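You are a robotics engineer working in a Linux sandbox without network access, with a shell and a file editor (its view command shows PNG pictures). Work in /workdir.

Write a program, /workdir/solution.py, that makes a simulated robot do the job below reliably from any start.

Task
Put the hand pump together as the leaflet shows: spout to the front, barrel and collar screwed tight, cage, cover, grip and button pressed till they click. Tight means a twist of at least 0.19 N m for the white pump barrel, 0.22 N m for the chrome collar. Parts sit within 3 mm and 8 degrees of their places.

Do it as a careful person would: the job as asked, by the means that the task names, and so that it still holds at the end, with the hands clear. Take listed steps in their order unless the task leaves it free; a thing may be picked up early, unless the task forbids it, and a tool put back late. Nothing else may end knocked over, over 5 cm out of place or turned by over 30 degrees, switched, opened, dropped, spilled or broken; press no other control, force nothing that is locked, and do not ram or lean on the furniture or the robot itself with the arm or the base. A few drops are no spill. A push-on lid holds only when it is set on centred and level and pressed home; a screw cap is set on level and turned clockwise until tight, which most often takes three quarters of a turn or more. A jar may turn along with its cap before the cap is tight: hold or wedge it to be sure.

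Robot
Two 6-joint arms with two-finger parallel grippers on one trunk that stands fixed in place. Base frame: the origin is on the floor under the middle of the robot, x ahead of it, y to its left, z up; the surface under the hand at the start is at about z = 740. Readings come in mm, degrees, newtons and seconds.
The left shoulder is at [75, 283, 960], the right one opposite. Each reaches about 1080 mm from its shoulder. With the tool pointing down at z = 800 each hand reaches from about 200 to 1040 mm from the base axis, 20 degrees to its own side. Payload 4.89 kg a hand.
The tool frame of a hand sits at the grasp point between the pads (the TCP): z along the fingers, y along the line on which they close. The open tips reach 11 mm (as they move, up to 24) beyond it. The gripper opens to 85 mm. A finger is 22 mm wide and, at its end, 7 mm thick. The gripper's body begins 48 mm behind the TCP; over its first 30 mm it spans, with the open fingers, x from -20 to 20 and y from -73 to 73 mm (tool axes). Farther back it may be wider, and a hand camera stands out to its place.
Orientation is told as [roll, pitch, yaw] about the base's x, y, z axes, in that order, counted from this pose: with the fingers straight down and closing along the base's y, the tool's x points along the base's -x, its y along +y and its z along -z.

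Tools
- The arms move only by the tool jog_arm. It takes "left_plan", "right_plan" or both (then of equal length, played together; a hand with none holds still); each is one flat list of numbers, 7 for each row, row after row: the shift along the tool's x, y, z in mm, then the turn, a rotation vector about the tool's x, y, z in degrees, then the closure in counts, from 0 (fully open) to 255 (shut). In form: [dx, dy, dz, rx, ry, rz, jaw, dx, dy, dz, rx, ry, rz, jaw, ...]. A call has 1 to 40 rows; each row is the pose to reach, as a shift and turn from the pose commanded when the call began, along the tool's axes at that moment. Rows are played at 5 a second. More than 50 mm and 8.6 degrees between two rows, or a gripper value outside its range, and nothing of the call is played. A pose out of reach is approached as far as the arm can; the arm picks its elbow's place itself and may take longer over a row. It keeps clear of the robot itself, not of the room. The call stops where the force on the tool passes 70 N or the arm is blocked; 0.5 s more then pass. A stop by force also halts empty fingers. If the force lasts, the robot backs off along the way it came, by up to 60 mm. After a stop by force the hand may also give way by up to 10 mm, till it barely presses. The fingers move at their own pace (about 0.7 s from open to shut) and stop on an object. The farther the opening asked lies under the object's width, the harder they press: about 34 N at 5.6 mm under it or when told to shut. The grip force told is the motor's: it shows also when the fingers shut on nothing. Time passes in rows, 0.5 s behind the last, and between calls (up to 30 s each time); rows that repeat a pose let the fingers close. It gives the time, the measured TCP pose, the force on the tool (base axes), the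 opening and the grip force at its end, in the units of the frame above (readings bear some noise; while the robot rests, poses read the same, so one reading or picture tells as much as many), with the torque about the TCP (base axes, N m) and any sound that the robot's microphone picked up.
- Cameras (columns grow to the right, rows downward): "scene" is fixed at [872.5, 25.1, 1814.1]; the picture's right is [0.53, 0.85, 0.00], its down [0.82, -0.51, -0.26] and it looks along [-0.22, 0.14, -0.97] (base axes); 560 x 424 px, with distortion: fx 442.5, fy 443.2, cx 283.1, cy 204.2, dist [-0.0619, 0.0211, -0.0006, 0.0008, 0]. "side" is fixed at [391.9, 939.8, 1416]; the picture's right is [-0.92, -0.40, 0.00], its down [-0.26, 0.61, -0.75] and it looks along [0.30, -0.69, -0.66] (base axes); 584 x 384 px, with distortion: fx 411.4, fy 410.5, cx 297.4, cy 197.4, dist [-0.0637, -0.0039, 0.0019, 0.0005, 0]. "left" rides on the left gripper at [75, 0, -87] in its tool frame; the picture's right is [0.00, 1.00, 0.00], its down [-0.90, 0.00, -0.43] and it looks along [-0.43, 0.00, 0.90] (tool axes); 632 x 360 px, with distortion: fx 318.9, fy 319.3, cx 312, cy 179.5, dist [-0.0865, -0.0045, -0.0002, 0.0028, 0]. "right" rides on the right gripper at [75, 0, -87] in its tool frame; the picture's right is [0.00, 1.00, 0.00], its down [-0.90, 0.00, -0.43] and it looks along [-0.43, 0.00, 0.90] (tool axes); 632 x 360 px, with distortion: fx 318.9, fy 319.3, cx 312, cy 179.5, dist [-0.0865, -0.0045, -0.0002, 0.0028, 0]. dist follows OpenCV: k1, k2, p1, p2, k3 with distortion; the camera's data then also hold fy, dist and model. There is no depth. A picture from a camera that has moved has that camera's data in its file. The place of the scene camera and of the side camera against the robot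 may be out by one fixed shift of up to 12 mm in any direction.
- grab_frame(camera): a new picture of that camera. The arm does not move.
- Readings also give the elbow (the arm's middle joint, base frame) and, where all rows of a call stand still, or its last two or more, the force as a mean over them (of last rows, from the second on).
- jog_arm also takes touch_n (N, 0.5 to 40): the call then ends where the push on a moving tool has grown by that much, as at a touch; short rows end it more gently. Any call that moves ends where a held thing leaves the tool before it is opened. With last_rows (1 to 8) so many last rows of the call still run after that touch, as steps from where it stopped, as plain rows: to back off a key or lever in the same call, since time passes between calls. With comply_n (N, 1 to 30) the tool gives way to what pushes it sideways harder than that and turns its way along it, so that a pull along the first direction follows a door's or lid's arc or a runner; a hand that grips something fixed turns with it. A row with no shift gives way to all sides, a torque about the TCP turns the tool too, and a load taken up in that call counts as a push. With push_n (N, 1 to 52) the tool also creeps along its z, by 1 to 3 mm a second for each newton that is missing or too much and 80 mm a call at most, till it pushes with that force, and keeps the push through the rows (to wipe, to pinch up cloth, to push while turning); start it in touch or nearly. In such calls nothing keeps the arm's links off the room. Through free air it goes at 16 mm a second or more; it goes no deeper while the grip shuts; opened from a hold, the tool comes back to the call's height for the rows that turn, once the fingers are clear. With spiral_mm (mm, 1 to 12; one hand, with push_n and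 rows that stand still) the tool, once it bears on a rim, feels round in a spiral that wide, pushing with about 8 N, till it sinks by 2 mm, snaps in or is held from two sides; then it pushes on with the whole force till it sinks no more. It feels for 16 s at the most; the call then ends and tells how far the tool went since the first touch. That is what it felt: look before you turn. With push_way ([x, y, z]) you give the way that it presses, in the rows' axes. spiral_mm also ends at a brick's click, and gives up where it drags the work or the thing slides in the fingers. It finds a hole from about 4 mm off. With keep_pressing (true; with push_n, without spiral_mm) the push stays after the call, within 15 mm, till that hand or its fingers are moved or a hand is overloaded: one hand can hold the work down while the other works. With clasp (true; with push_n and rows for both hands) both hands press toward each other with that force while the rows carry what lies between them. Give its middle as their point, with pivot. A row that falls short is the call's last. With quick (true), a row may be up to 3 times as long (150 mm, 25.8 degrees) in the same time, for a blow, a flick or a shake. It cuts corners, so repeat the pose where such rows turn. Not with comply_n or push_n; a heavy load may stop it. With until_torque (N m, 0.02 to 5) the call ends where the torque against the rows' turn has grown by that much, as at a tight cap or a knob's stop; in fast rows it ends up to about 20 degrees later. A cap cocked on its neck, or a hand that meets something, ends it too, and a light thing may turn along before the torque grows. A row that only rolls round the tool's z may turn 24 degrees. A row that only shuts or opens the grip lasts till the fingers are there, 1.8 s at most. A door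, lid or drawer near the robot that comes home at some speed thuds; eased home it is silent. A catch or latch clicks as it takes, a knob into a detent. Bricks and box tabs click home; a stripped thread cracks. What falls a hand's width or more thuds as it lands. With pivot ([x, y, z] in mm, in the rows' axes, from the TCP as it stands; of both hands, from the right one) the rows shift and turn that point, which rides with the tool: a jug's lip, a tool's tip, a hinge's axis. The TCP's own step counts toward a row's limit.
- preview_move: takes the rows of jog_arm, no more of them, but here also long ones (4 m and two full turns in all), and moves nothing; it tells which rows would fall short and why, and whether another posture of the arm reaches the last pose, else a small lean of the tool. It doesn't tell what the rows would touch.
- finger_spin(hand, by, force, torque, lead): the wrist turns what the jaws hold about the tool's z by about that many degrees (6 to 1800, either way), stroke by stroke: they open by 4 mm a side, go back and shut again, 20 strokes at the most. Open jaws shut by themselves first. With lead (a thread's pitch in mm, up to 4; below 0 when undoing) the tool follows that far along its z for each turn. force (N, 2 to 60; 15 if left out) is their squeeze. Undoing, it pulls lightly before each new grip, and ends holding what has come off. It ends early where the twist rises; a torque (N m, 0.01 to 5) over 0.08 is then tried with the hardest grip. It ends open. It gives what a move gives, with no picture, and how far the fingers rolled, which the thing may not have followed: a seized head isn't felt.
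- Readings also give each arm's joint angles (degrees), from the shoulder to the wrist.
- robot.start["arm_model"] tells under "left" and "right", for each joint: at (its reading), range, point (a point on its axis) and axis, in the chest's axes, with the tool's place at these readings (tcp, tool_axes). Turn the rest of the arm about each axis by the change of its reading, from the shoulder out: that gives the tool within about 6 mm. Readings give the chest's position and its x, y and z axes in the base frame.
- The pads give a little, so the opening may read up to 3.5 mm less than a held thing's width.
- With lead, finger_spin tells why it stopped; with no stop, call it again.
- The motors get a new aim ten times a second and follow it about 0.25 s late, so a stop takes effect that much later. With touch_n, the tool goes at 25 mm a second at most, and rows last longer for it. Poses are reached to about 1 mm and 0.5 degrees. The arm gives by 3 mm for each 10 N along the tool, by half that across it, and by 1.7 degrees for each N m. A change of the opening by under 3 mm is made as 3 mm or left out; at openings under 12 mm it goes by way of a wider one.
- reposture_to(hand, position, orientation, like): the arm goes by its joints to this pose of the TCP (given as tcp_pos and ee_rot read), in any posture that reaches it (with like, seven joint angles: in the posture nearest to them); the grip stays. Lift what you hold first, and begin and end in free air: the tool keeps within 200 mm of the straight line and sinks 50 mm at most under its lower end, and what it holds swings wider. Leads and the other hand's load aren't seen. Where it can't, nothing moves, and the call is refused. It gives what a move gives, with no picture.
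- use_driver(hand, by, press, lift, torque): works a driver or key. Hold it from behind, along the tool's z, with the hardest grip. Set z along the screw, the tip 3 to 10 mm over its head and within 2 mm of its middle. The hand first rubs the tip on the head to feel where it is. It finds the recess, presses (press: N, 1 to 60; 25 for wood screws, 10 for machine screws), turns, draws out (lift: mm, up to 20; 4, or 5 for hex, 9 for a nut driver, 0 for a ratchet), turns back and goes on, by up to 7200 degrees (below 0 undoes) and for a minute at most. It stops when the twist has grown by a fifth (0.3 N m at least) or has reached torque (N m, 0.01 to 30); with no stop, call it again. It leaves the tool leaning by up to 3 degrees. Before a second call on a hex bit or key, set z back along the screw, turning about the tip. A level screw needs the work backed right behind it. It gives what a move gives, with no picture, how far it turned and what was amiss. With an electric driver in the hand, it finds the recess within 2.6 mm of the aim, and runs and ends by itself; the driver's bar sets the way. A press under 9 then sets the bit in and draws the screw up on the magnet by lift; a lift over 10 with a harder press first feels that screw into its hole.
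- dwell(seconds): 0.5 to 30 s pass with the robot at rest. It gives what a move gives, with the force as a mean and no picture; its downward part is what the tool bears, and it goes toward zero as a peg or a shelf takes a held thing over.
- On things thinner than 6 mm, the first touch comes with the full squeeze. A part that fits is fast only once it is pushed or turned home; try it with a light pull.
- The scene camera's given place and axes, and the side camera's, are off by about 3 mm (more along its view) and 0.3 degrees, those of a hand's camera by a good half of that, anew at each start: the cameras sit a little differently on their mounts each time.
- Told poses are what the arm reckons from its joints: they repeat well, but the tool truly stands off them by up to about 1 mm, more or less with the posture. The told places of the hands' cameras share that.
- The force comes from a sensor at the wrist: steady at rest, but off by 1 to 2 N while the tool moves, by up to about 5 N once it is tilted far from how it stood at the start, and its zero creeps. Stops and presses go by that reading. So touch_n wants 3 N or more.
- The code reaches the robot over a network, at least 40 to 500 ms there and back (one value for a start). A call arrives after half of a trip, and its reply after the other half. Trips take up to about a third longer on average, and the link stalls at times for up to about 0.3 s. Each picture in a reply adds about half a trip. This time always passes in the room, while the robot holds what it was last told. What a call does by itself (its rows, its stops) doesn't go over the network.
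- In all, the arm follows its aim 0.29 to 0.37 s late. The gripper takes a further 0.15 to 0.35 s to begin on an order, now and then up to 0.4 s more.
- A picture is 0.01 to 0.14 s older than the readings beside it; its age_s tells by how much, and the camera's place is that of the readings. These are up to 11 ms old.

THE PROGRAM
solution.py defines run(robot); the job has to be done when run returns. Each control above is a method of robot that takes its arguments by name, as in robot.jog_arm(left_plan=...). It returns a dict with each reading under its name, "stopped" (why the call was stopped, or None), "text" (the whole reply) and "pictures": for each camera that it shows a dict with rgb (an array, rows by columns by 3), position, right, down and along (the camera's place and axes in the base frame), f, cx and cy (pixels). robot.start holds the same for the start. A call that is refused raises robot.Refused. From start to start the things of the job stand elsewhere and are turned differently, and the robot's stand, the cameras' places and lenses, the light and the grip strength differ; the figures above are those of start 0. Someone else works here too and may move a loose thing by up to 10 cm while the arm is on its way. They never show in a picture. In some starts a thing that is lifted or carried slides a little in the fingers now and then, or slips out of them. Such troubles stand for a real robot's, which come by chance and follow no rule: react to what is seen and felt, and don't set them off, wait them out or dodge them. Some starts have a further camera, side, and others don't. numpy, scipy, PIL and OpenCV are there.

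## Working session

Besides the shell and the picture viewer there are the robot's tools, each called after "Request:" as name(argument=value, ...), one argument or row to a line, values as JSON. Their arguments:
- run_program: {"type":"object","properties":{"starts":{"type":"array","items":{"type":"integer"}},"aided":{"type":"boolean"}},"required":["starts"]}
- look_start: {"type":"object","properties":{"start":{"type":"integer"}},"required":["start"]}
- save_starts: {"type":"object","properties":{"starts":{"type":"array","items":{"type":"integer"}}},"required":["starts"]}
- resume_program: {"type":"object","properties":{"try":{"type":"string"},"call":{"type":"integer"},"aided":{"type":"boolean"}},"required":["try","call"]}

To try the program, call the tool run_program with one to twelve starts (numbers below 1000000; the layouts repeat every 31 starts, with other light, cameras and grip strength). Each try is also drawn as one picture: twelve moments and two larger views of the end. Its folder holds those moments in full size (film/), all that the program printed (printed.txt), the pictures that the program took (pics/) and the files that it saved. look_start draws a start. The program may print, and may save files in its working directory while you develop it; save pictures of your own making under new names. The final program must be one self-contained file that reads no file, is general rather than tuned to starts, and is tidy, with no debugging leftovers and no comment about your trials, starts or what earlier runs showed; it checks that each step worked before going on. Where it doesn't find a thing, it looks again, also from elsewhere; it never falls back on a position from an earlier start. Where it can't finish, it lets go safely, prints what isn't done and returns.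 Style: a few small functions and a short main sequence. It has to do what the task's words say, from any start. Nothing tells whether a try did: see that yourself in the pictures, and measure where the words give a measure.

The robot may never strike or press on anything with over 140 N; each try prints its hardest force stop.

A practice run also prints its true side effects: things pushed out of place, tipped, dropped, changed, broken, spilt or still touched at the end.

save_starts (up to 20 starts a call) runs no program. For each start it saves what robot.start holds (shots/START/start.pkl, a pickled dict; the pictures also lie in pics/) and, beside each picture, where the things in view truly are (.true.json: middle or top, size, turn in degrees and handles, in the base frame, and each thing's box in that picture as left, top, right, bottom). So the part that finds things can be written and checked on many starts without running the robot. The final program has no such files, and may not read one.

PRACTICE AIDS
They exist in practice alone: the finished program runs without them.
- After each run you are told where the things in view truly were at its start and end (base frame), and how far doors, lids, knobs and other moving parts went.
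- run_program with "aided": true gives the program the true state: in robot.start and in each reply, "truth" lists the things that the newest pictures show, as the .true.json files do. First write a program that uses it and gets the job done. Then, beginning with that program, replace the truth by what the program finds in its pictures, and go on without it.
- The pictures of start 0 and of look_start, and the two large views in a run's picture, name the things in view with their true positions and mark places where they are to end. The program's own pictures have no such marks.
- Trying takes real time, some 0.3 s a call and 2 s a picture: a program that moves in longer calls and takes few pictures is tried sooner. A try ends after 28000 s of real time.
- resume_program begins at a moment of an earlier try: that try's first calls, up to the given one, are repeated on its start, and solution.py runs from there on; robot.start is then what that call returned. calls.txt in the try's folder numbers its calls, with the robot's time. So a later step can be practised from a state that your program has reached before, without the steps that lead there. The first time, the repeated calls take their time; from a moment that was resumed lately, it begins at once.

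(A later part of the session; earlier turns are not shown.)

```bash
cd /workdir; cat src/a_shapes.py src/c_vision.py
```

```text
"""Puts the hand pump together: the left hand fits the parts, the right hand fetches far ones."""
import contextlib
import dataclasses
import functools
import itertools

import cv2
import numpy as np
from scipy.spatial import ConvexHull
from scipy.spatial.transform import Rotation

TABLE = 740.0
UP = np.array([0.0, 0.0, 1.0])
DOWN = np.diag([-1.0, 1.0, -1.0])


class Trouble(Exception):
    """A step did not work."""


class Lost(Exception):
    """A part is nowhere to be seen."""


# ---------------------------------------------------------------- geometry

def norm(v):
    return np.linalg.norm(v, axis=-1)


def unit(v):
    return v / np.maximum(norm(v), 1e-9)[..., None]


def turn(degrees):
    """Rotation matrices of rotation vectors."""
    degrees = np.array(degrees, float)
    return Rotation.from_rotvec(degrees.reshape(-1, 3), degrees=True).as_matrix().reshape(degrees.shape + (3,))


def about(axis, degrees):
    return turn(np.multiply.outer(degrees, np.eye(3)["xyz".index(axis)]))


def angle(a, b):
    return np.degrees(np.arctan2(norm(np.cross(a, b)), np.sum(a * b, -1)))


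def pose(position, rotation=np.eye(3)):
    """4 x 4 poses; positions and rotations may be stacks."""
    position, rotation = np.asarray(position, float), np.asarray(rotation, float)
    T = np.zeros(np.broadcast_shapes(position.shape[:-1], rotation.shape[:-2]) + (4, 4))
    T[..., :3, :3], T[..., :3, 3], T[..., 3, 3] = rotation, position, 1
    return T


def shifted(T, by):
    return pose(T[..., :3, 3] + by, T[..., :3, :3])


def backed(T, by):
    """A tool pose drawn back along the fingers."""
    return shifted(T, -by * T[..., :3, 2])


def tilt(T):
    return angle(T[..., :3, 2], UP)


def departure(T, origin):
    """The shift and turn that lead from the origin to a pose, along the outer axes."""
    return np.r_[T[:3, 3] - origin[:3, 3], Rotation.from_matrix(T[:3, :3] @ origin[:3, :3].T).as_rotvec(degrees=True)]


def carry(T, points):
    """Points given in the frame T, told in the outer frame."""
    return np.asarray(points, float) @ np.swapaxes(T[..., :3, :3], -1, -2) + (T[..., None, :3, 3] if T.ndim > 2 else T[:3, 3])


def into(T, points):
    return (points - T[:3, 3]) @ T[:3, :3]


def grid(*axes):
    return np.array(list(itertools.product(*axes)), float)


class Tube:
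    """A hollow or solid cylinder along z."""

    def __init__(self, inner, outer, low, high, x=0.0):
        self.inner, self.outer, self.low, self.high = inner, outer, low, high
        self.origin = np.array([x, 0.0, 0.0])
        self.corners = np.vstack([self.circle(outer, z, 12)[0] for z in (low, high)])

    def circle(self, radius, z, count):
        a = np.arange(count) * 2 * np.pi / count
        out = np.array([np.cos(a), np.sin(a), 0 * a]).T
        return self.origin + z * UP + radius * out, out[:, [1, 0, 2]] * [-1, 1, 1]

    def rims(self):
        return [(self.origin[0], r, z) for r in (self.inner, self.outer) if r for z in (self.low, self.high)]

    def distance(self, P):
        r = np.hypot(P[..., 0] - self.origin[0], P[..., 1])
        side = np.maximum(r - self.outer, self.inner - r) if self.inner else r - self.outer
        end = np.maximum(P[..., 2] - self.high, self.low - P[..., 2])
        return np.hypot(np.maximum(side, 0), np.maximum(end, 0)) + np.minimum(np.maximum(side, end), 0)

    def blocks(self, P, eye, slack):
        """Whether the body, less some slack, lies between the points and the eye."""
        D, P = eye - P, P - self.origin
        ends = np.sort(np.subtract.outer([self.low + slack, self.high - slack], P[:, 2]) / (D[:, 2] + 1e-9), 0)
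        first, last = np.maximum(ends[0], 0), np.minimum(ends[1], 1)
        nearest = np.clip(-np.sum(P[:, :2] * D[:, :2], 1) / (np.sum(D[:, :2] ** 2, 1) + 1e-9), first, last)
        r = [norm(P[:, :2] + t[:, None] * D[:, :2]) for t in (nearest, first, last)]
        return (first < last) & (r[0] < self.outer - slack) & (np.maximum(r[1], r[2]) > self.inner + slack * bool(self.inner))

    def outline(self, eye, step, joints):
        lines = [self.circle(r, z, int(2 * np.pi * r / step) + 4) for x, r, z in self.rims() if (x, r, z) not in joints]
        x, y = (eye - self.origin)[:2]
        if np.hypot(x, y) > self.outer:
            z = np.arange(self.low + step / 2, self.high, step)
            for a in np.arctan2(y, x) + np.array([-1, 1]) * np.arccos(self.outer / np.hypot(x, y)):
                foot = self.origin + self.outer * np.array([np.cos(a), np.sin(a), 0])
                lines.append((foot + np.outer(z, UP), np.tile(UP, (len(z), 1))))
        return lines


class Sphere:
    def __init__(self, radius):
        self.radius, self.middle = radius, UP * radius
        self.corners = self.middle + radius * unit(grid((-1, 0, 1), (-1, 0, 1), (-1, 0, 1)))

    def rims(self):
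        return []

    def distance(self, P):
        return norm(P - self.middle) - self.radius

    def blocks(self, P, eye, slack):
        D = eye - P
        t = np.clip(np.sum((self.middle - P) * D, 1) / np.sum(D * D, 1), 0, 1)
        return self.distance(P + t[:, None] * D) < -slack

    def outline(self, eye, step, joints):
        sight, sine = unit(eye - self.middle), self.radius / norm(eye - self.middle)
        u = unit(np.cross(sight, [0.3, 0.5, 0.8]))
        a = np.arange(0, 2 * np.pi, step / self.radius)
        out = np.outer(np.cos(a), u) + np.outer(np.sin(a), np.cross(sight, u))
        return [(self.middle + self.radius * (sine * sight + np.sqrt(1 - sine ** 2) * out), np.cross(sight, out))]


class Hull:
    """The convex body round some corners."""

    def __init__(self, corners):
        self.corners = np.asarray(corners, float)
        hull = ConvexHull(self.corners)
        self.planes = np.unique(hull.equations.round(6), axis=0)
        self.edges = [self.corners[np.delete(hull.simplices[i], k)] for (i, k), j in np.ndenumerate(hull.neighbors)
                      if i < j and hull.equations[i, :3] @ hull.equations[j, :3] < 0.99]

    def rims(self):
        return []

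    def distance(self, P):
        return np.max(P @ self.planes[:, :3].T + self.planes[:, 3], -1)

    def blocks(self, P, eye, slack):
        rate = (eye - P) @ self.planes[:, :3].T + 1e-9
        t = -(P @ self.planes[:, :3].T + self.planes[:, 3] + slack) / rate
        return np.where(rate < 0, t, 0).max(1).clip(0) < np.where(rate > 0, t, 1).min(1).clip(None, 1)

    def outline(self, eye, step, joints):
        lines = []
        for a, b in self.edges:
            t = np.arange(step / 2, norm(b - a), step)
            lines.append((a + np.outer(t, unit(b - a)), np.outer(0 * t + 1, unit(b - a))))
        return lines


def box(xs, ys, zs):
    return Hull(grid(xs, ys, zs))


class Shape:
    """A rigid thing made of simple bodies."""

    def __init__(self, *bodies):
        self.bodies = bodies
        self.corners = np.vstack([b.corners for b in bodies])
        self.middle = (self.corners.min(0) + self.corners.max(0)) / 2
        self.radius = norm(self.corners - self.middle).max()
        self.height = self.corners[:, 2].max()
        rims = [rim for b in bodies for rim in b.rims()]
        self.joints = {rim for rim in rims if rims.count(rim) > 1}

    def distance(self, P):
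        return np.min([b.distance(P) for b in self.bodies], 0)

    def skin(self):
        """Points spread at random over the surface, and the normals there."""
        P = np.random.default_rng(0).uniform(self.corners.min(0) - 1, self.corners.max(0) + 1, (30000, 3))
        P = P[abs(self.distance(P) - 0.4) < 0.3][:900]
        normals = unit(np.stack([self.distance(P + 0.01 * axis) - self.distance(P) for axis in np.eye(3)], 1))
        return P - self.distance(P)[:, None] * normals, normals

    def blocks(self, P, eye, slack=0.1):
        return np.any([b.blocks(P, eye, slack) for b in self.bodies], 0)

    def outline(self, eye, step):
        """Points and directions of the edges that show from the eye."""
        P, T = map(np.vstack, zip(*[line for b in self.bodies for line in b.outline(eye, step, self.joints)]))
        shows = ~self.blocks(P, eye)
        return P[shows], T[shows]


# ---------------------------------------------------------------- pictures

CAMERA = pose([75, 0, -87], np.array([[0, 1, 0], [-0.9027, 0, -0.4303], [-0.4303, 0, 0.9027]]).T)


def sample(image, uv, how=cv2.INTER_LINEAR, outside=0):
    flat = np.ascontiguousarray(uv, np.float32).reshape(-1, 2)
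    rows = np.resize(flat, (len(flat) // 1024 + 1, 1024, 2))
    out = cv2.remap(image, rows, None, how, borderMode=cv2.BORDER_CONSTANT, borderValue=outside)
    return out.reshape((-1,) + image.shape[2:])[:len(flat)].reshape(uv.shape[:-1] + image.shape[2:])


class Camera:
    """A hand camera: its place on the tool, and the hue in which it shows the board."""

    def __init__(self):
        self.mount, self.tint = CAMERA, np.zeros(2)

    def balance(self, views):
        hues = np.vstack([view.hue[::4, ::4][view.free[::4, ::4]] for view in views])
        self.tint = np.median(hues[hues[:, 0] - hues[:, 1] > 0.55], 0) - HUES[WOOD]
        for spread in (0.15, 0.08):
            near = hues[norm(hues - self.tint) < spread]
            self.tint = np.median(near, 0) if len(near) > 500 else self.tint
        for view in views:
            view.label()


class View:
    """A picture of a hand camera, with the pose of the tool and the fingers' opening."""

    def __init__(self, picture, camera, tool, width):
        self.camera, self.tool, self.fingers = camera, tool, fingers(width)
        self.focal, self.centre = np.array([picture["f"], picture["fy"]]), np.array([picture["cx"], picture["cy"]])
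        self.lens = picture["dist"]
        rgb = picture["rgb"].astype(np.float32)
        self.tones = np.sqrt(cv2.GaussianBlur(rgb, (0, 0), 0.7) / 255 + 0.01)
        logs = cv2.GaussianBlur(np.log(rgb + 2), (0, 0), 0.7)
        self.hue, self.light = logs[..., ::2] - logs[..., 1:2], logs[..., 1].copy()
        self.glare = logs.min(-1) > np.log(225)
        self.free = ~self.cover(self.fingers, tool, 2)
        self.label()

    @property
    def frame(self):
        return self.tool @ self.camera.mount

    def label(self):
        red, blue = np.moveaxis(self.hue - self.camera.tint.astype(np.float32), -1, 0)
        labels = np.argmin([(red - r) ** 2 + 0.36 * (blue - b) ** 2 for r, b in HUES.tolist()], 0)
        self.seen = np.select([~self.free, self.glare], [UNSEEN, GREY], labels).astype(np.uint8)

    def contrast(self):
        """How much of an edge runs through each pixel, from 0 to 1."""
        rise = sum(np.sum(np.gradient(self.tones, axis=axis) ** 2, -1) for axis in (0, 1))
        return cv2.GaussianBlur(rise / (rise + 0.02 ** 2) * self.free, (0, 0), 1)

    def bend(self, x, y):
        k1, k2, p1, p2 = map(float, self.lens[:4])
        r2 = np.minimum(x * x + y * y, 2.5)
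        s = 1 + (k1 + k2 * r2) * r2 + 2 * p1 * y + 2 * p2 * x
        return np.stack([x * s + p2 * r2, y * s + p1 * r2], -1)

    def project(self, points):
        frame = self.frame
        x, y, z = frame[:3, :3].T @ np.reshape(points, (-1, 3)).T - (frame[:3, 3] @ frame[:3, :3])[:, None]
        z = np.maximum(z, 1)
        return (self.bend(x / z, y / z) * self.focal + self.centre).reshape(np.shape(points)[:-1] + (2,))

    def cover(self, shape, T, grow):
        """The pixels that a shape takes up."""
        mask = np.zeros(self.light.shape, np.uint8)
        for body in shape.bodies:
            ends, t = carry(T, body.corners), np.linspace(0, 1, 6)[:, None, None, None]
            points = (ends[:, None] * t + ends[None] * (1 - t)).reshape(-1, 3)
            points = points[into(self.frame, points)[:, 2] > 15]
            if len(points):
                cv2.fillConvexPoly(mask, cv2.convexHull(self.project(points).round().clip(-2e3, 2e3).astype(np.int32)), 1)
        return cv2.dilate(mask, np.ones((2 * grow + 1, 2 * grow + 1))) > 0

    def colours(self, points):
        return sample(self.seen, self.project(points), cv2.INTER_NEAREST, UNSEEN)

    def lightness(self, points):
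        return sample(self.light, self.project(points), outside=5)

    def scale(self, point):
        """Millimetres to a pixel at a point."""
        return norm(point - self.frame[:3, 3]) / self.focal[0]

    def outline(self, shape, T, border, hiding=()):
        """The points of a shape's outline that show, with their pixels and the normals in the picture."""
        eye, middle = self.frame[:3, 3], carry(T, shape.middle)
        P, along = shape.outline(into(T, eye), max(2.2 * self.scale(middle), shape.radius / 25))
        P, along = carry(T, P), along @ T[:3, :3].T
        uv = self.project(P)
        shows = np.all((uv > border) & (uv < np.array(self.light.shape[::-1]) - border - 1), 1)
        for other, where in hiding:
            shows &= ~other.blocks(into(where, P), into(where, eye))
        if not self.clear(uv[shows]):
            shows &= ~self.fingers.blocks(into(self.tool, P), into(self.tool, eye), -0.5)
        P, uv = P[shows], uv[shows]
        return P, uv, unit(self.project(P + 0.1 * along[shows]) - uv)[:, ::-1] * [1, -1]

    def overlay(self, shape, T, shifts):
        """How well the outline lies on edges after each of some shifts of the shape."""
        P, _, normal = self.outline(shape, T, 2)
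        uv = self.project(P + shifts[:, None])
        rise = np.sum((sample(self.tones, uv + 0.6 * normal) - sample(self.tones, uv - 0.6 * normal)) ** 2, -1)
        return np.sum(rise / (rise + 0.03 ** 2), 1) / (len(P) + 1)

    def edges(self, shape, T, reach, hiding):
        """Looks across the shape's outline for edges: points, normals, offsets (pixels) and strengths."""
        P, uv, normal = self.outline(shape, T, reach + 2, hiding)
        steps = np.arange(-reach - 1, reach + 1.01, 0.5)
        tones = sample(self.tones, uv[:, None] + steps[:, None] * normal[:, None])
        rise = norm(tones[:, 2:] - tones[:, :-2])
        peaks = rise[:, 1:-1] * (rise[:, 1:-1] >= np.maximum(rise[:, 2:], rise[:, :-2]))
        k = np.argmax(np.sqrt(peaks) * np.exp(-0.7 * (steps[2:-2] / reach) ** 2), 1)
        before, at, after = (rise[np.arange(len(k)), k + i] for i in range(3))
        offset = steps[k + 2] + (0.25 * (after - before) / np.maximum(2 * at - before - after, 1e-6)).clip(-0.5, 0.5)
        strength = peaks[np.arange(len(k)), k] ** 2
        return P, normal, offset, strength / (strength + 0.02 ** 2)

    def clear(self, uv):
        return not len(uv) or self.free[uv[:, 1].astype(int), uv[:, 0].astype(int)].all()

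    def sensitivity(self, P, normal):
        """Pixels along the normal for each millimetre that the points shift."""
        uv = self.project(P)
        return np.stack([np.sum((self.project(P + 0.1 * axis) - uv) * normal, 1) for axis in np.eye(3)], 1) * 10


def nudge(T, step, pivot):
    """A pose after a small shift (mm) and turn (degrees) about a pivot."""
    R = turn(step[3:])
    return pose(pivot + step[:3] - R @ pivot, R) @ T


def levers(arms, J):
    return np.c_[J, np.radians(np.cross(arms, J))]


def edge_equations(view, shape, T, reach, hiding=()):
    """Weighted rows that tie a shift and turn of the shape to the edges in a view."""
    P, normal, offset, strength = view.edges(shape, T, reach, hiding)
    J = view.sensitivity(P, normal)
    weight = 0.5 * np.sqrt(strength / (1 + (2.5 * offset / reach) ** 2))
    return P, J * weight[:, None], offset * weight


def fit(shape, T, views, spread, reaches=(5, 4, 3, 2, 2), axes=np.eye(3), hiding=()):
    """Moves a shape onto the pictures' edges; spread is how far it may shift and turn along the axes."""
    prior = np.kron(np.eye(2), axes.T) / np.array(spread, float)[:, None]
    moved = np.zeros(6)
    for reach in reaches:
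        pivot, rows, wanted = carry(T, shape.middle), [prior], [-prior @ moved]
        for view in views:
            P, J, offset = edge_equations(view, shape, T, reach, hiding)
            rows.append(levers(P - pivot, J))
            wanted.append(offset)
        step = np.linalg.lstsq(np.vstack(rows), np.concatenate(wanted), rcond=None)[0]
        T, moved = nudge(T, step, pivot), moved + step
    return T


def centre_camera(shape, T, views):
    """Searches the sideways shifts of a thing and of the camera on its hand that suit views from all round."""
    span, options = np.arange(-14, 14.1, 0.7), grid(*[np.arange(-7, 7.1, 1)] * 4)
    score = 0
    for view in views:
        scores = view.overlay(shape, T, grid(span, span, [0])).reshape(len(span), -1).astype(np.float32)
        shifts = options[:, :2] - options[:, 2:] @ view.tool[:2, :2].T
        score = score + sample(cv2.GaussianBlur(scores, (0, 0), 0.7), (shifts[:, ::-1] - span[0]) / 0.7)
    thing, camera = np.c_[options[score.argmax()].reshape(2, 2), np.zeros(2)]
    views[0].camera.mount = shifted(views[0].camera.mount, camera)
    return shifted(T, thing)


def calibrate(shapes, poses, views, reaches):
    """Fits the cameras' mounts together with the poses of things that stand on the table."""
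    cameras = list(dict.fromkeys(view.camera for view in views))
    prior = np.diag(1 / np.array([2, 2, 2, 0.2, 0.2, 0.2] * len(cameras) + [20, 20, 0.1, 0.02, 0.02, 10] * len(shapes)))
    for reach in reaches:
        moved = [departure(camera.mount, CAMERA) for camera in cameras] + [np.eye(6)[2] * (T[2, 3] - TABLE) for T in poses]
        rows, wanted = [prior], [-prior @ np.concatenate(moved)]
        for view, (k, shape) in itertools.product(views, enumerate(shapes)):
            P, J, offset = edge_equations(view, shape, poses[k], reach)
            row, on_tool = np.zeros((len(P), len(moved), 6)), J @ view.tool[:3, :3]
            row[:, len(cameras) + k] = levers(P - poses[k][:3, 3], J)
            row[:, cameras.index(view.camera)] = -levers(into(view.tool, P) - view.camera.mount[:3, 3], on_tool)
            rows.append(row.reshape(-1, len(prior)))
            wanted.append(offset)
        steps = np.linalg.lstsq(np.vstack(rows), np.concatenate(wanted), rcond=None)[0].reshape(-1, 6)
        for camera, step in zip(cameras, steps):
            camera.mount = nudge(camera.mount, step, camera.mount[:3, 3])
        poses = [nudge(T, step, T[:3, 3]) for T, step in zip(poses, steps[len(cameras):])]
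    return poses


def edge_support(shape, T, views, hiding=()):
    """The share of the outline that lies on edges of the pictures."""
    found = [view.edges(shape, T, 2, hiding)[2:] for view in views]
    hits = np.concatenate([strength * np.exp(-(offset / 1.2) ** 2) for offset, strength in found] + [np.zeros(10)])
    return hits.mean()
```

```bash
cd /workdir; cat src/f_arm.py src/g_plan.py
```

```text
# ---------------------------------------------------------------- the arms

OPEN, UPPER_ARM, FOREARM = 85.0, 425.0, 392.2
HAND = np.array([(0, 0, -88, 44), (0, 0, -135, 45), (0, 0, -185, 48), (75, 0, -87, 32), (45, 0, -112, 32)], float)


@functools.cache
def finger_points(width):
    bodies = fingers(width).bodies
    return np.vstack([b.corners for b in bodies]
                     + [line for k, b in enumerate(bodies) for line, _ in b.outline(None, 5 if k < 2 else 18, ())])


class Arm:
    """An arm: aim is the pose it was told, tool the pose it reads, and load the part it holds with its pose in the tool."""

    def __init__(self, robot, side, room):
        self.robot, self.side, self.room, self.camera = robot, side, room, Camera()
        self.sign = 1 if side == "left" else -1
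        self.pan = np.array([60.0, 420.0 * self.sign, robot.start["chest position"][2]])
        self.rest = pose([520, 540 * self.sign, 1060], DOWN)
        self.opening, self.load, self.clicked, self.other = OPEN, None, False, None
        self.read(robot.start)
        self.aim = self.tool

    def read(self, reply):
        rotation = Rotation.from_euler("xyz", reply[self.side + "_ee_rot"], degrees=True).as_matrix()
        self.tool = pose(reply[self.side + "_tcp_pos"], rotation @ DOWN)
        self.width, self.stopped = reply[self.side + "_grip_width"], reply["stopped"] or ""
        self.squeeze, self.twist = reply[self.side + "_grasp_force"], reply[self.side + "_ft_torque"][2]
        self.holds = self.width > 2 and self.squeeze > 3
        heard = reply["text"].partition("heard:")[2].partition("\n")[0]
        self.clicked |= "snap" in heard or "click" in heard
        self.room.catches += heard.count("snap") + heard.count("click") - heard.count("pop")

    def order(self, control, **arguments):
        try:
            self.read(control(**arguments))
        except self.robot.Refused as refusal:
            raise Trouble(f"the robot refused: {refusal}") from None

    def wrist(self, position, axis):
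        """The direction from which the last joint counts, and the places of the wrist's three joints."""
        last = position - 242 * axis
        x, y = np.moveaxis((last - self.pan)[..., :2], -1, 0)
        heading = np.arctan2(y, x) + self.sign * np.arcsin(np.minimum(134 / np.hypot(x, y), 1))
        side = np.stack([-np.sin(heading), np.cos(heading), 0 * heading], -1)
        zero = unit(np.cross(side, axis))
        return zero, np.stack([last, last + 99.7 * zero, last + 99.7 * zero + 134 * self.sign * side], -2)

    def spin(self, T):
        """The angle of the last joint."""
        zero = self.wrist(T[..., :3, 3], T[..., :3, 2])[0]
        return np.degrees(np.arctan2(-np.sum(zero * T[..., :3, 1], -1), np.sum(zero * T[..., :3, 0], -1)))

    def reach(self, T):
        """How much reach is left at a pose; below 0 if the arm can't get there."""
        left = UPPER_ARM + FOREARM - 5 - norm(self.wrist(T[..., :3, 3], T[..., :3, 2])[1][..., 2, :] - self.pan)
        return np.where((abs(self.spin(T)) < 169) & (tilt(T) > 123), left, -1)

    def balls(self, T):
        """The middles and radii of balls round the hand's body, the wrist and the forearm."""
        joints = self.wrist(T[..., :3, 3], T[..., :3, 2])[1]
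        back, far = unit(self.pan - joints[..., 2:, :]), norm(self.pan - joints[..., 2:, :])[..., None]
        cosine = np.clip((far ** 2 + FOREARM ** 2 - UPPER_ARM ** 2) / (2 * FOREARM * far), -1, 1)
        way = cosine * back + np.sqrt(1 - cosine ** 2) * unit(UP - back * back[..., 2:])
        forearm = joints[..., 2:, :] + np.arange(0, 211, 70)[:, None] * way
        return np.concatenate([carry(T, HAND[:, :3]), joints[..., :2, :], forearm], -2), np.r_[HAND[:, 3], 55, 55, [72] * 4]

    def clearance(self, T, width, without=(), horizon=8):
        """How far the arm and its load stay from the room at a stack of poses."""
        points = finger_points(round(width))
        if self.load:
            part, held = self.load
            points, without = np.vstack([points, carry(held, part.shape.skin[0][:120])]), [part]
        middles, radii = self.balls(T)
        body = self.room.distance(middles, radii.max() + horizon, without) - radii
        return np.minimum(self.room.distance(carry(T, points), horizon, without).min(-1), body.min(-1))

    def leg(self, a, b, fineness=1):
        """Poses a row apart from a to b, with the last joint turning the way that its range allows."""
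        def between(t):
            position, axis = (np.outer(1 - t, a[:3, k]) + np.outer(t, b[:3, k]) for k in (3, 2))
            axis, spin = unit(axis), np.radians(np.interp(t, (0, 1), (self.spin(a), self.spin(b))))[:, None]
            zero = self.wrist(position, axis)[0]
            x = np.cos(spin) * zero + np.sin(spin) * np.cross(axis, zero)
            return pose(position, np.stack([x, np.cross(axis, x), axis], -1))

        rough = Rotation.from_matrix(between(np.linspace(0, 1, 13))[:, :3, :3])
        turned = 12 * np.degrees((rough[1:] * rough[:-1].inv()).magnitude().max())
        stride = 46 if not self.load else 9 if self.load[0] is BALL else 18
        rows = int(max(norm(b[:3, 3] - a[:3, 3]) / stride, turned / 7.8)) + 1
        return between(np.linspace(0, 1, rows * fineness + 1)[1:])

    def raised(self, T, height, pull):
        """A pose lifted to a height and drawn in toward the shoulder, as far as asked or as its reach needs."""
        inward = unit((self.pan - T[:3, 3]) * [1, 1, 0])
        options = shifted(T, UP * max(height - T[2, 3], 0) + np.outer(np.arange(pull, 300, 10), inward))
        return options[np.argmax(self.reach(options) > 3)]

    def route(self, goal, width):
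        """The shortest way to a pose that keeps off the room: up, across and down."""
        hang = carry(self.load[1], self.load[0].shape.corners)[:, 2].max() if self.load else 0
        heights = TABLE + max(hang, 24) + np.arange(65 if self.load else 115, 330, 25)
        near = norm(goal[:2, 3] - self.aim[:2, 3]) < 45
        best, least = None, np.inf
        for back, height, pull in itertools.product((0, 70), [0] * bool(near) + list(heights), (0, 90)):
            if back and best:
                break
            out, over = backed(self.aim, back), backed(goal, back)
            keys = [self.aim, out, self.raised(out, height, pull), self.raised(over, height, pull), over, goal]
            legs = [(a, b) for a, b in itertools.pairwise(keys) if not np.allclose(a, b)] or [(goal, goal)]
            path = np.concatenate([self.leg(a, b, 2 if self.load else 3) for a, b in legs])
            if len(path) < least and self.reach(path[3:]).min(initial=0) >= 0:
                gaps = self.clearance(path, width, horizon=16)
                cost = len(path) + np.sum(np.maximum(15 - gaps, 0) ** 2) / 6
                if cost < least and gaps.min() > min(gaps[0], 1.5) - 0.5:
                    best, least = legs, cost
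        if best is None:
            raise Trouble(f"there is no free way for the {self.side} arm")
        path = np.concatenate([rows for a, b in best for rows in (self.leg(a, b), b[None])] + [goal[None]])
        return self.lowered(path, width) if self.load else path

    def lowered(self, path, width):
        """A way made to run as low as the room allows, so that the load can't fall far."""
        (part, held), keys = self.load, np.concatenate([self.aim[None], path])
        spare = carry(keys @ held, part.shape.corners)[..., 2].min(1) - TABLE - 45
        sinks = np.minimum.outer(spare.clip(0), np.arange(0, 200, 10))
        options = shifted(keys[:, None], -sinks[..., None] * UP)
        free = (self.clearance(options, width, horizon=20) > 19) & (self.reach(options) > 0)
        lowest = keys[:, 2, 3] - np.max(sinks * np.cumprod(free, 1), 1)
        lowest[[0, -1]] = keys[[0, -1], 2, 3]
        heights = np.max(lowest - 2 * norm(keys[:, None, :2, 3] - keys[:, :2, 3]), 1)
        keys = shifted(keys, np.outer(np.minimum(heights - keys[:, 2, 3], 0), UP))
        low = np.concatenate([self.leg(a, b) for a, b in itertools.pairwise(keys) if not np.allclose(a, b)] + [path[-2:]])
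        gaps = [self.clearance(way, width, horizon=12).min() for way in (low, path)]
        return low if gaps[0] >= gaps[1] - 0.5 else path

    def play(self, path, **options):
        """Runs through poses until they end or the robot stops."""
        while len(path):
            steps = np.linalg.inv(self.aim) @ path[:40]
            turns = Rotation.from_matrix(steps[:, :3, :3]).as_rotvec(degrees=True)
            count = max(1, np.argmin(np.append((norm(turns) < 170) & (norm(np.diff(turns, axis=0, prepend=0)) < 8.5), False)))
            rows = np.c_[steps[:count, :3, 3], turns[:count], np.full(count, np.clip((85.3 - self.opening) / 0.335, 0, 255))]
            self.order(self.robot.jog_arm, **{self.side + "_plan": rows.ravel().tolist()}, **options)
            self.follow(path[count - 1])
            if self.load and ("left the tool" in self.stopped or not self.holds):
                part, held = self.load
                self.room.parts[part], self.load = self.tool @ held, None
                if self.room.standoff(part) == np.inf:
                    self.room.drop(part)
                raise Trouble(f"the {part.name} slipped out of the fingers")
            path = path[:0] if self.stopped else path[count:]

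    def follow(self, goal):
        """Keeps track of the pose that the arm was told, which its readings only scatter round."""
        if "row's line" in self.stopped:
            way = unit(goal[:3, 3] - self.aim[:3, 3])
            goal = pose(self.aim[:3, 3] + way * (way @ (self.tool[:3, 3] - self.aim[:3, 3])), goal[:3, :3])
        off = departure(self.tool, goal)
        adrift = norm(off[:3]) > 2 or norm(off[3:]) > 2 or "now the measured" in self.stopped
        self.aim = self.tool if adrift else nudge(goal, off * (0 if self.stopped else 0.25), goal[:3, 3])

    def travel(self, goal, opening=None):
        """Goes to a pose through free air, once the other arm is out of the way."""
        if goal is not self.rest and norm(self.other.aim[:3, 3] - self.other.rest[:3, 3]) > 10:
            self.other.travel(self.other.rest)
        path = self.route(goal, self.width if opening is None else opening)
        self.opening = self.opening if opening is None else opening
        self.play(path)
        if self.stopped or norm(self.tool[:3, 3] - goal[:3, 3]) > 5:
            raise Trouble(f"the {self.side} arm did not get where it should: {self.stopped}")

    def slide(self, goal, touch=None, step=9.0):
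        """Goes straight to a pose; with a touch force it feels its way, and slowly at the end."""
        way = departure(goal, self.aim)
        length = max(norm(way[:3]), 0.1)
        stride = min(15 if self.load else 30, 7 * length / (norm(way[3:]) + 0.1))
        marks = np.r_[0:8:2.5, 10:length:step] if touch else np.r_[0, 0:length:stride]
        path = np.array([nudge(self.aim, way * (1 - mark / length), self.aim[:3, 3]) for mark in marks[marks < length][::-1]])
        self.play(path, **({"touch_n": touch} if touch else {}))

    def feel(self, goal, least, touch=5, step=3.5):
        """Feels its way toward a pose; a touch more than the least distance short of it is made sure of."""
        for _ in range(3):
            before = self.tool
            self.slide(goal, touch, step)
            if norm(self.tool[:3, 3] - goal[:3, 3]) < least or norm(self.tool[:3, 3] - before[:3, 3]) < 1.5:
                break

    def grip(self, opening):
        self.opening = opening
        self.play(self.aim[None])

    def take(self, opening):
        """Shuts the fingers and waits for them to come to rest, which takes a while on rubber."""
        for _ in range(7):
            width, squeeze = self.width, self.squeeze
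            self.grip(opening)
            if abs(self.width - width) < 0.5 and abs(self.squeeze - squeeze) < 2.5:
                break

    def look(self):
        picture = self.robot.grab_frame(camera=self.side)["pictures"][self.side]
        return self.room.hide(View(picture, self.camera, self.tool, self.width))


# ---------------------------------------------------------------- planning

HOVER, LIFT = 50.0, 35.0


def vantage(arm, point, part, views=(), back=70):
    """A tool pose from which the camera sees a point well, and otherwise than the views so far; None if there is none."""
    options = grid(range(0, 360, 15), (0, 12, 24, 36, 46), (back, back + 30, back + 70))
    R = turn(np.outer(options[:, 1], np.cross(unit((point - arm.pan) * [1, 1, 0]), UP))) @ about("z", options[:, 0]) @ DOWN
    T = pose(point - options[:, 2:] * R[:, :, 2], R)
    eyes = carry(T, CAMERA[None, :3, 3])[:, 0]
    cost = abs(arm.spin(T) - arm.spin(arm.aim)) / 120 + abs(arm.spin(T)) / 300 + options[:, 1] / 30 + options[:, 2] / 50
    cost += np.maximum(angle(eyes - point, UP) - 35, 0) / 10
    for view in views:
        cost += np.maximum(43 - angle(eyes - point, view.frame[:3, 3] - point), 0) / 6
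    sights = point + np.linspace(0.15, 0.8, 14)[:, None, None] * (eyes - point)
    cost += np.maximum(12 - arm.room.distance(sights, 12, [part]).min(0), 0) / 4
    cost[(arm.reach(T) < 8) | (arm.clearance(T, OPEN, horizon=20) < 18)] = np.inf
    return T[cost.argmin()] if cost.min() < np.inf else None


def grasp_poses(part, lean, height, aside, deep):
    """Tool poses in a part's frame that take its axis at a height, so far beside the pads' middle and behind their tips."""
    R = about("y", lean) @ DOWN
    return pose(np.outer(height, UP) - aside[:, None] * R[:, :, 0] + (deep - tip_reach(part.width))[:, None] * R[:, :, 2], R)


def wall_grasps():
    """The soft gasket is pinched by its wall with a corner of the pads, since their whole width could wedge in it."""
    lean = np.array([-20.0, 20, -30, 30])
    side, none = np.sign(lean), np.zeros(4)
    G = shifted(grasp_poses(GASKET, lean, none + GASKET.tips, -11 * side, none), np.c_[4 * side, none + GASKET_WALL, none])
    return G, 1 - abs(lean) / 200


def fitting_grasps(part):
    """The grasps along its axis with which a part goes onto the pump, and their merits."""
    if part is GASKET:
        return wall_grasps()
    higher, aside = grid((0, 1.2, 2.5, 4, 7), (0, -3.5, 3.5, -7, 7)).T
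    higher, aside = (values[part.tips + higher < part.hold[1] - 2] for values in (higher, aside))
    return grasp_poses(part, 0 * aside, part.tips + higher, aside, 0 * aside), 1 - 0.1 * higher - 0.05 * abs(aside)


@functools.cache
def moving_grasps(part):
    """Grasps from all sides that hold a part well enough to move it, and their merits."""
    if part is GASKET:
        return wall_grasps()
    low, high = part.hold
    heights = np.linspace(low, high, 2 + int((high - low) / 14) + 1)[1:-1]
    options = grid(np.arange(-180, 180, 7.5), heights, (-8, -4, 0, 4, 8), (0.5, 1.5, 2.5, 3.5, 4.5, 6, 8, 10, 13, 17))
    G = grasp_poses(part, *options.T)
    line = carry(np.linalg.inv(G), np.outer(np.linspace(low, high, 25)[1::2], UP))
    inside = np.minimum(11 - abs(line[..., 0]), tip_reach(part.width) - line[..., 2])
    merit = np.minimum(np.clip(inside / 3.5, 0, 1).mean(1) * (high - low) / min(high - low, 14), 1)
    merit -= abs(options[:, 1] - part.shape.middle[2]) / 200 + abs(options[:, 2]) / 150
    G, merit = G[merit > 0.15], merit[merit > 0.15]
    points = finger_points(round(part.width + 4))[::2]
    free = np.concatenate([part.shape.distance(carry(some, points)).min(1) for some in np.array_split(G, 40)]) > 0.5
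    return G[free], merit[free]


def ease(arm, part, T, opening):
    """How easily the hand gets to a stack of poses and away again: 0 at best."""
    around = np.stack([T, backed(T, 3), backed(T, 20), backed(T, HOVER), shifted(T, LIFT * UP)])
    reach = arm.reach(around).min(0)
    score = np.full(len(T), -np.inf)
    if np.any(reach > 6):
        T, around, reach, within = T[reach > 6], around[:, reach > 6], reach[reach > 6], reach > 6
        gaps = arm.clearance(around, opening, [part], 4)
        score[within] = np.where(gaps.min(0) < 0.1, -np.inf, -0.2 * np.maximum(3 - gaps[1:].min(0), 0))
        score[within] -= (180 - tilt(T)) / 120 + abs(arm.spin(T)) / 900 + np.maximum(25 - reach, 0) / 100
    return score


def opening_for(part):
    return part.width + 11


def plan(arm, part, grasps, places, worth):
    """The best way to take a part from where it lies to one of the places.

    Gives the grasp for taking it, the same grasp as it counts at the place (a round part may turn), and the place.
    """
    G, merit = grasps
    tips = grid((-11, 11), (-part.width / 2 - 7, part.width / 2 + 7), [tip_reach(part.width)])
    floor = TABLE + 8 * ((places[0, 2, 3] - foot_drop(part.shape, places[0, :3, :3]) - TABLE + 1) // 8)
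    if part is not SPOUT:
        usable = (tilt(places[0] @ G) > 124) & (carry(places[0] @ G, tips)[..., 2].min(1) > floor + 0.2)
        G, merit = G[usable], merit[usable]
    T, rolls = arm.room.parts[part], pose([0, 0, 0], about("z", np.arange(0, 360, 15.0)))
    turned = (rolls[:, None] @ G).reshape(-1, 4, 4)
    there, tools = turned if part is SPOUT else np.tile(G, (len(rolls), 1, 1)), T @ turned
    merit = np.tile(merit, len(rolls))
    for failed in arm.room.failed_grasps:
        merit = merit - 0.3 * (norm((tools - failed)[:, :3, :3].reshape(-1, 9)) < 0.5)
    rough = merit - (360 - tilt(tools) - tilt(places[0] @ there)) / 120 + np.random.default_rng(0).uniform(0, 0.25, len(merit))
    rough[(arm.reach(tools) < 8) | (tilt(places[0] @ there) < 124)] = -np.inf
    rough[carry(tools, tips)[..., 2].min(1) < TABLE + arm.room.top(T)] = -np.inf
    order = np.argsort(-rough)[:np.sum(rough > -np.inf)]
    best = (-np.inf, None)
    for batch in np.split(order[:2400], range(300, min(len(order), 2400), 300)):
        if len(batch) and best[1] is None:
            score = merit[batch] + ease(arm, part, tools[batch], opening_for(part))
            score[part.shape.distance(carry(turned[batch], finger_points(round(opening_for(part))))).min(1) < 2.5] = -np.inf
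            for k in np.argsort(-score)[:24]:
                if score[k] > best[0]:
                    total = score[k] + worth + ease(arm, part, places @ there[batch[k]], opening_for(part))
                    if total.max() > best[0]:
                        best = (total.max(), (turned[batch[k]], there[batch[k]], places[total.argmax()]))
    return best


def resting_places(part, spots, upright, shoulder):
    """Stacks of poses for a part at the spots, upright or lying with its top toward a shoulder, and their worth."""
    yaws = np.arange(0, 360, 30.0) if upright else np.arange(-100, 101, 25.0)
    toward = np.degrees(np.arctan2(*(shoulder - spots)[:, 1::-1].T))
    worth = -np.add.outer(0.03 * np.arange(len(spots)), abs(yaws) / 300 * (not upright)).ravel()
    lying = {BARREL: 99.0, PLUNGER: 94.7}.get(part, 90.0)
    for R in [np.eye(3)] if upright else [about("y", lying), about("z", 180.0) @ about("y", -lying)]:
        turns = about("z", np.add.outer(toward, yaws)) @ R
        for fall in (0,) if upright else (0, 5):
            middle = spots[:, None] + UP * (foot_drop(part.shape, R) + R[2] @ part.shape.middle + fall)
            yield pose(middle - turns @ part.shape.middle, turns).reshape(-1, 4, 4), worth - fall / 20


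def plan_move(arms, part):
    """How to bring a part upright into the left arm's reach, or else a step nearer to that: arm, grasps and place."""
    for upright in (True, False):
        for arm in arms:
            if norm(arm.room.parts[part][:2, 3] - arm.pan[:2]) < 1120:
                spots = arm.room.spots(part, {arms[0], arm})
                options = [plan(arm, part, moving_grasps(part), *places)
                           for places in resting_places(part, spots, upright, arms[0].pan) if len(spots)]
                yield from [(score - 2 * (not upright), arm, way) for score, way in options if way]
```

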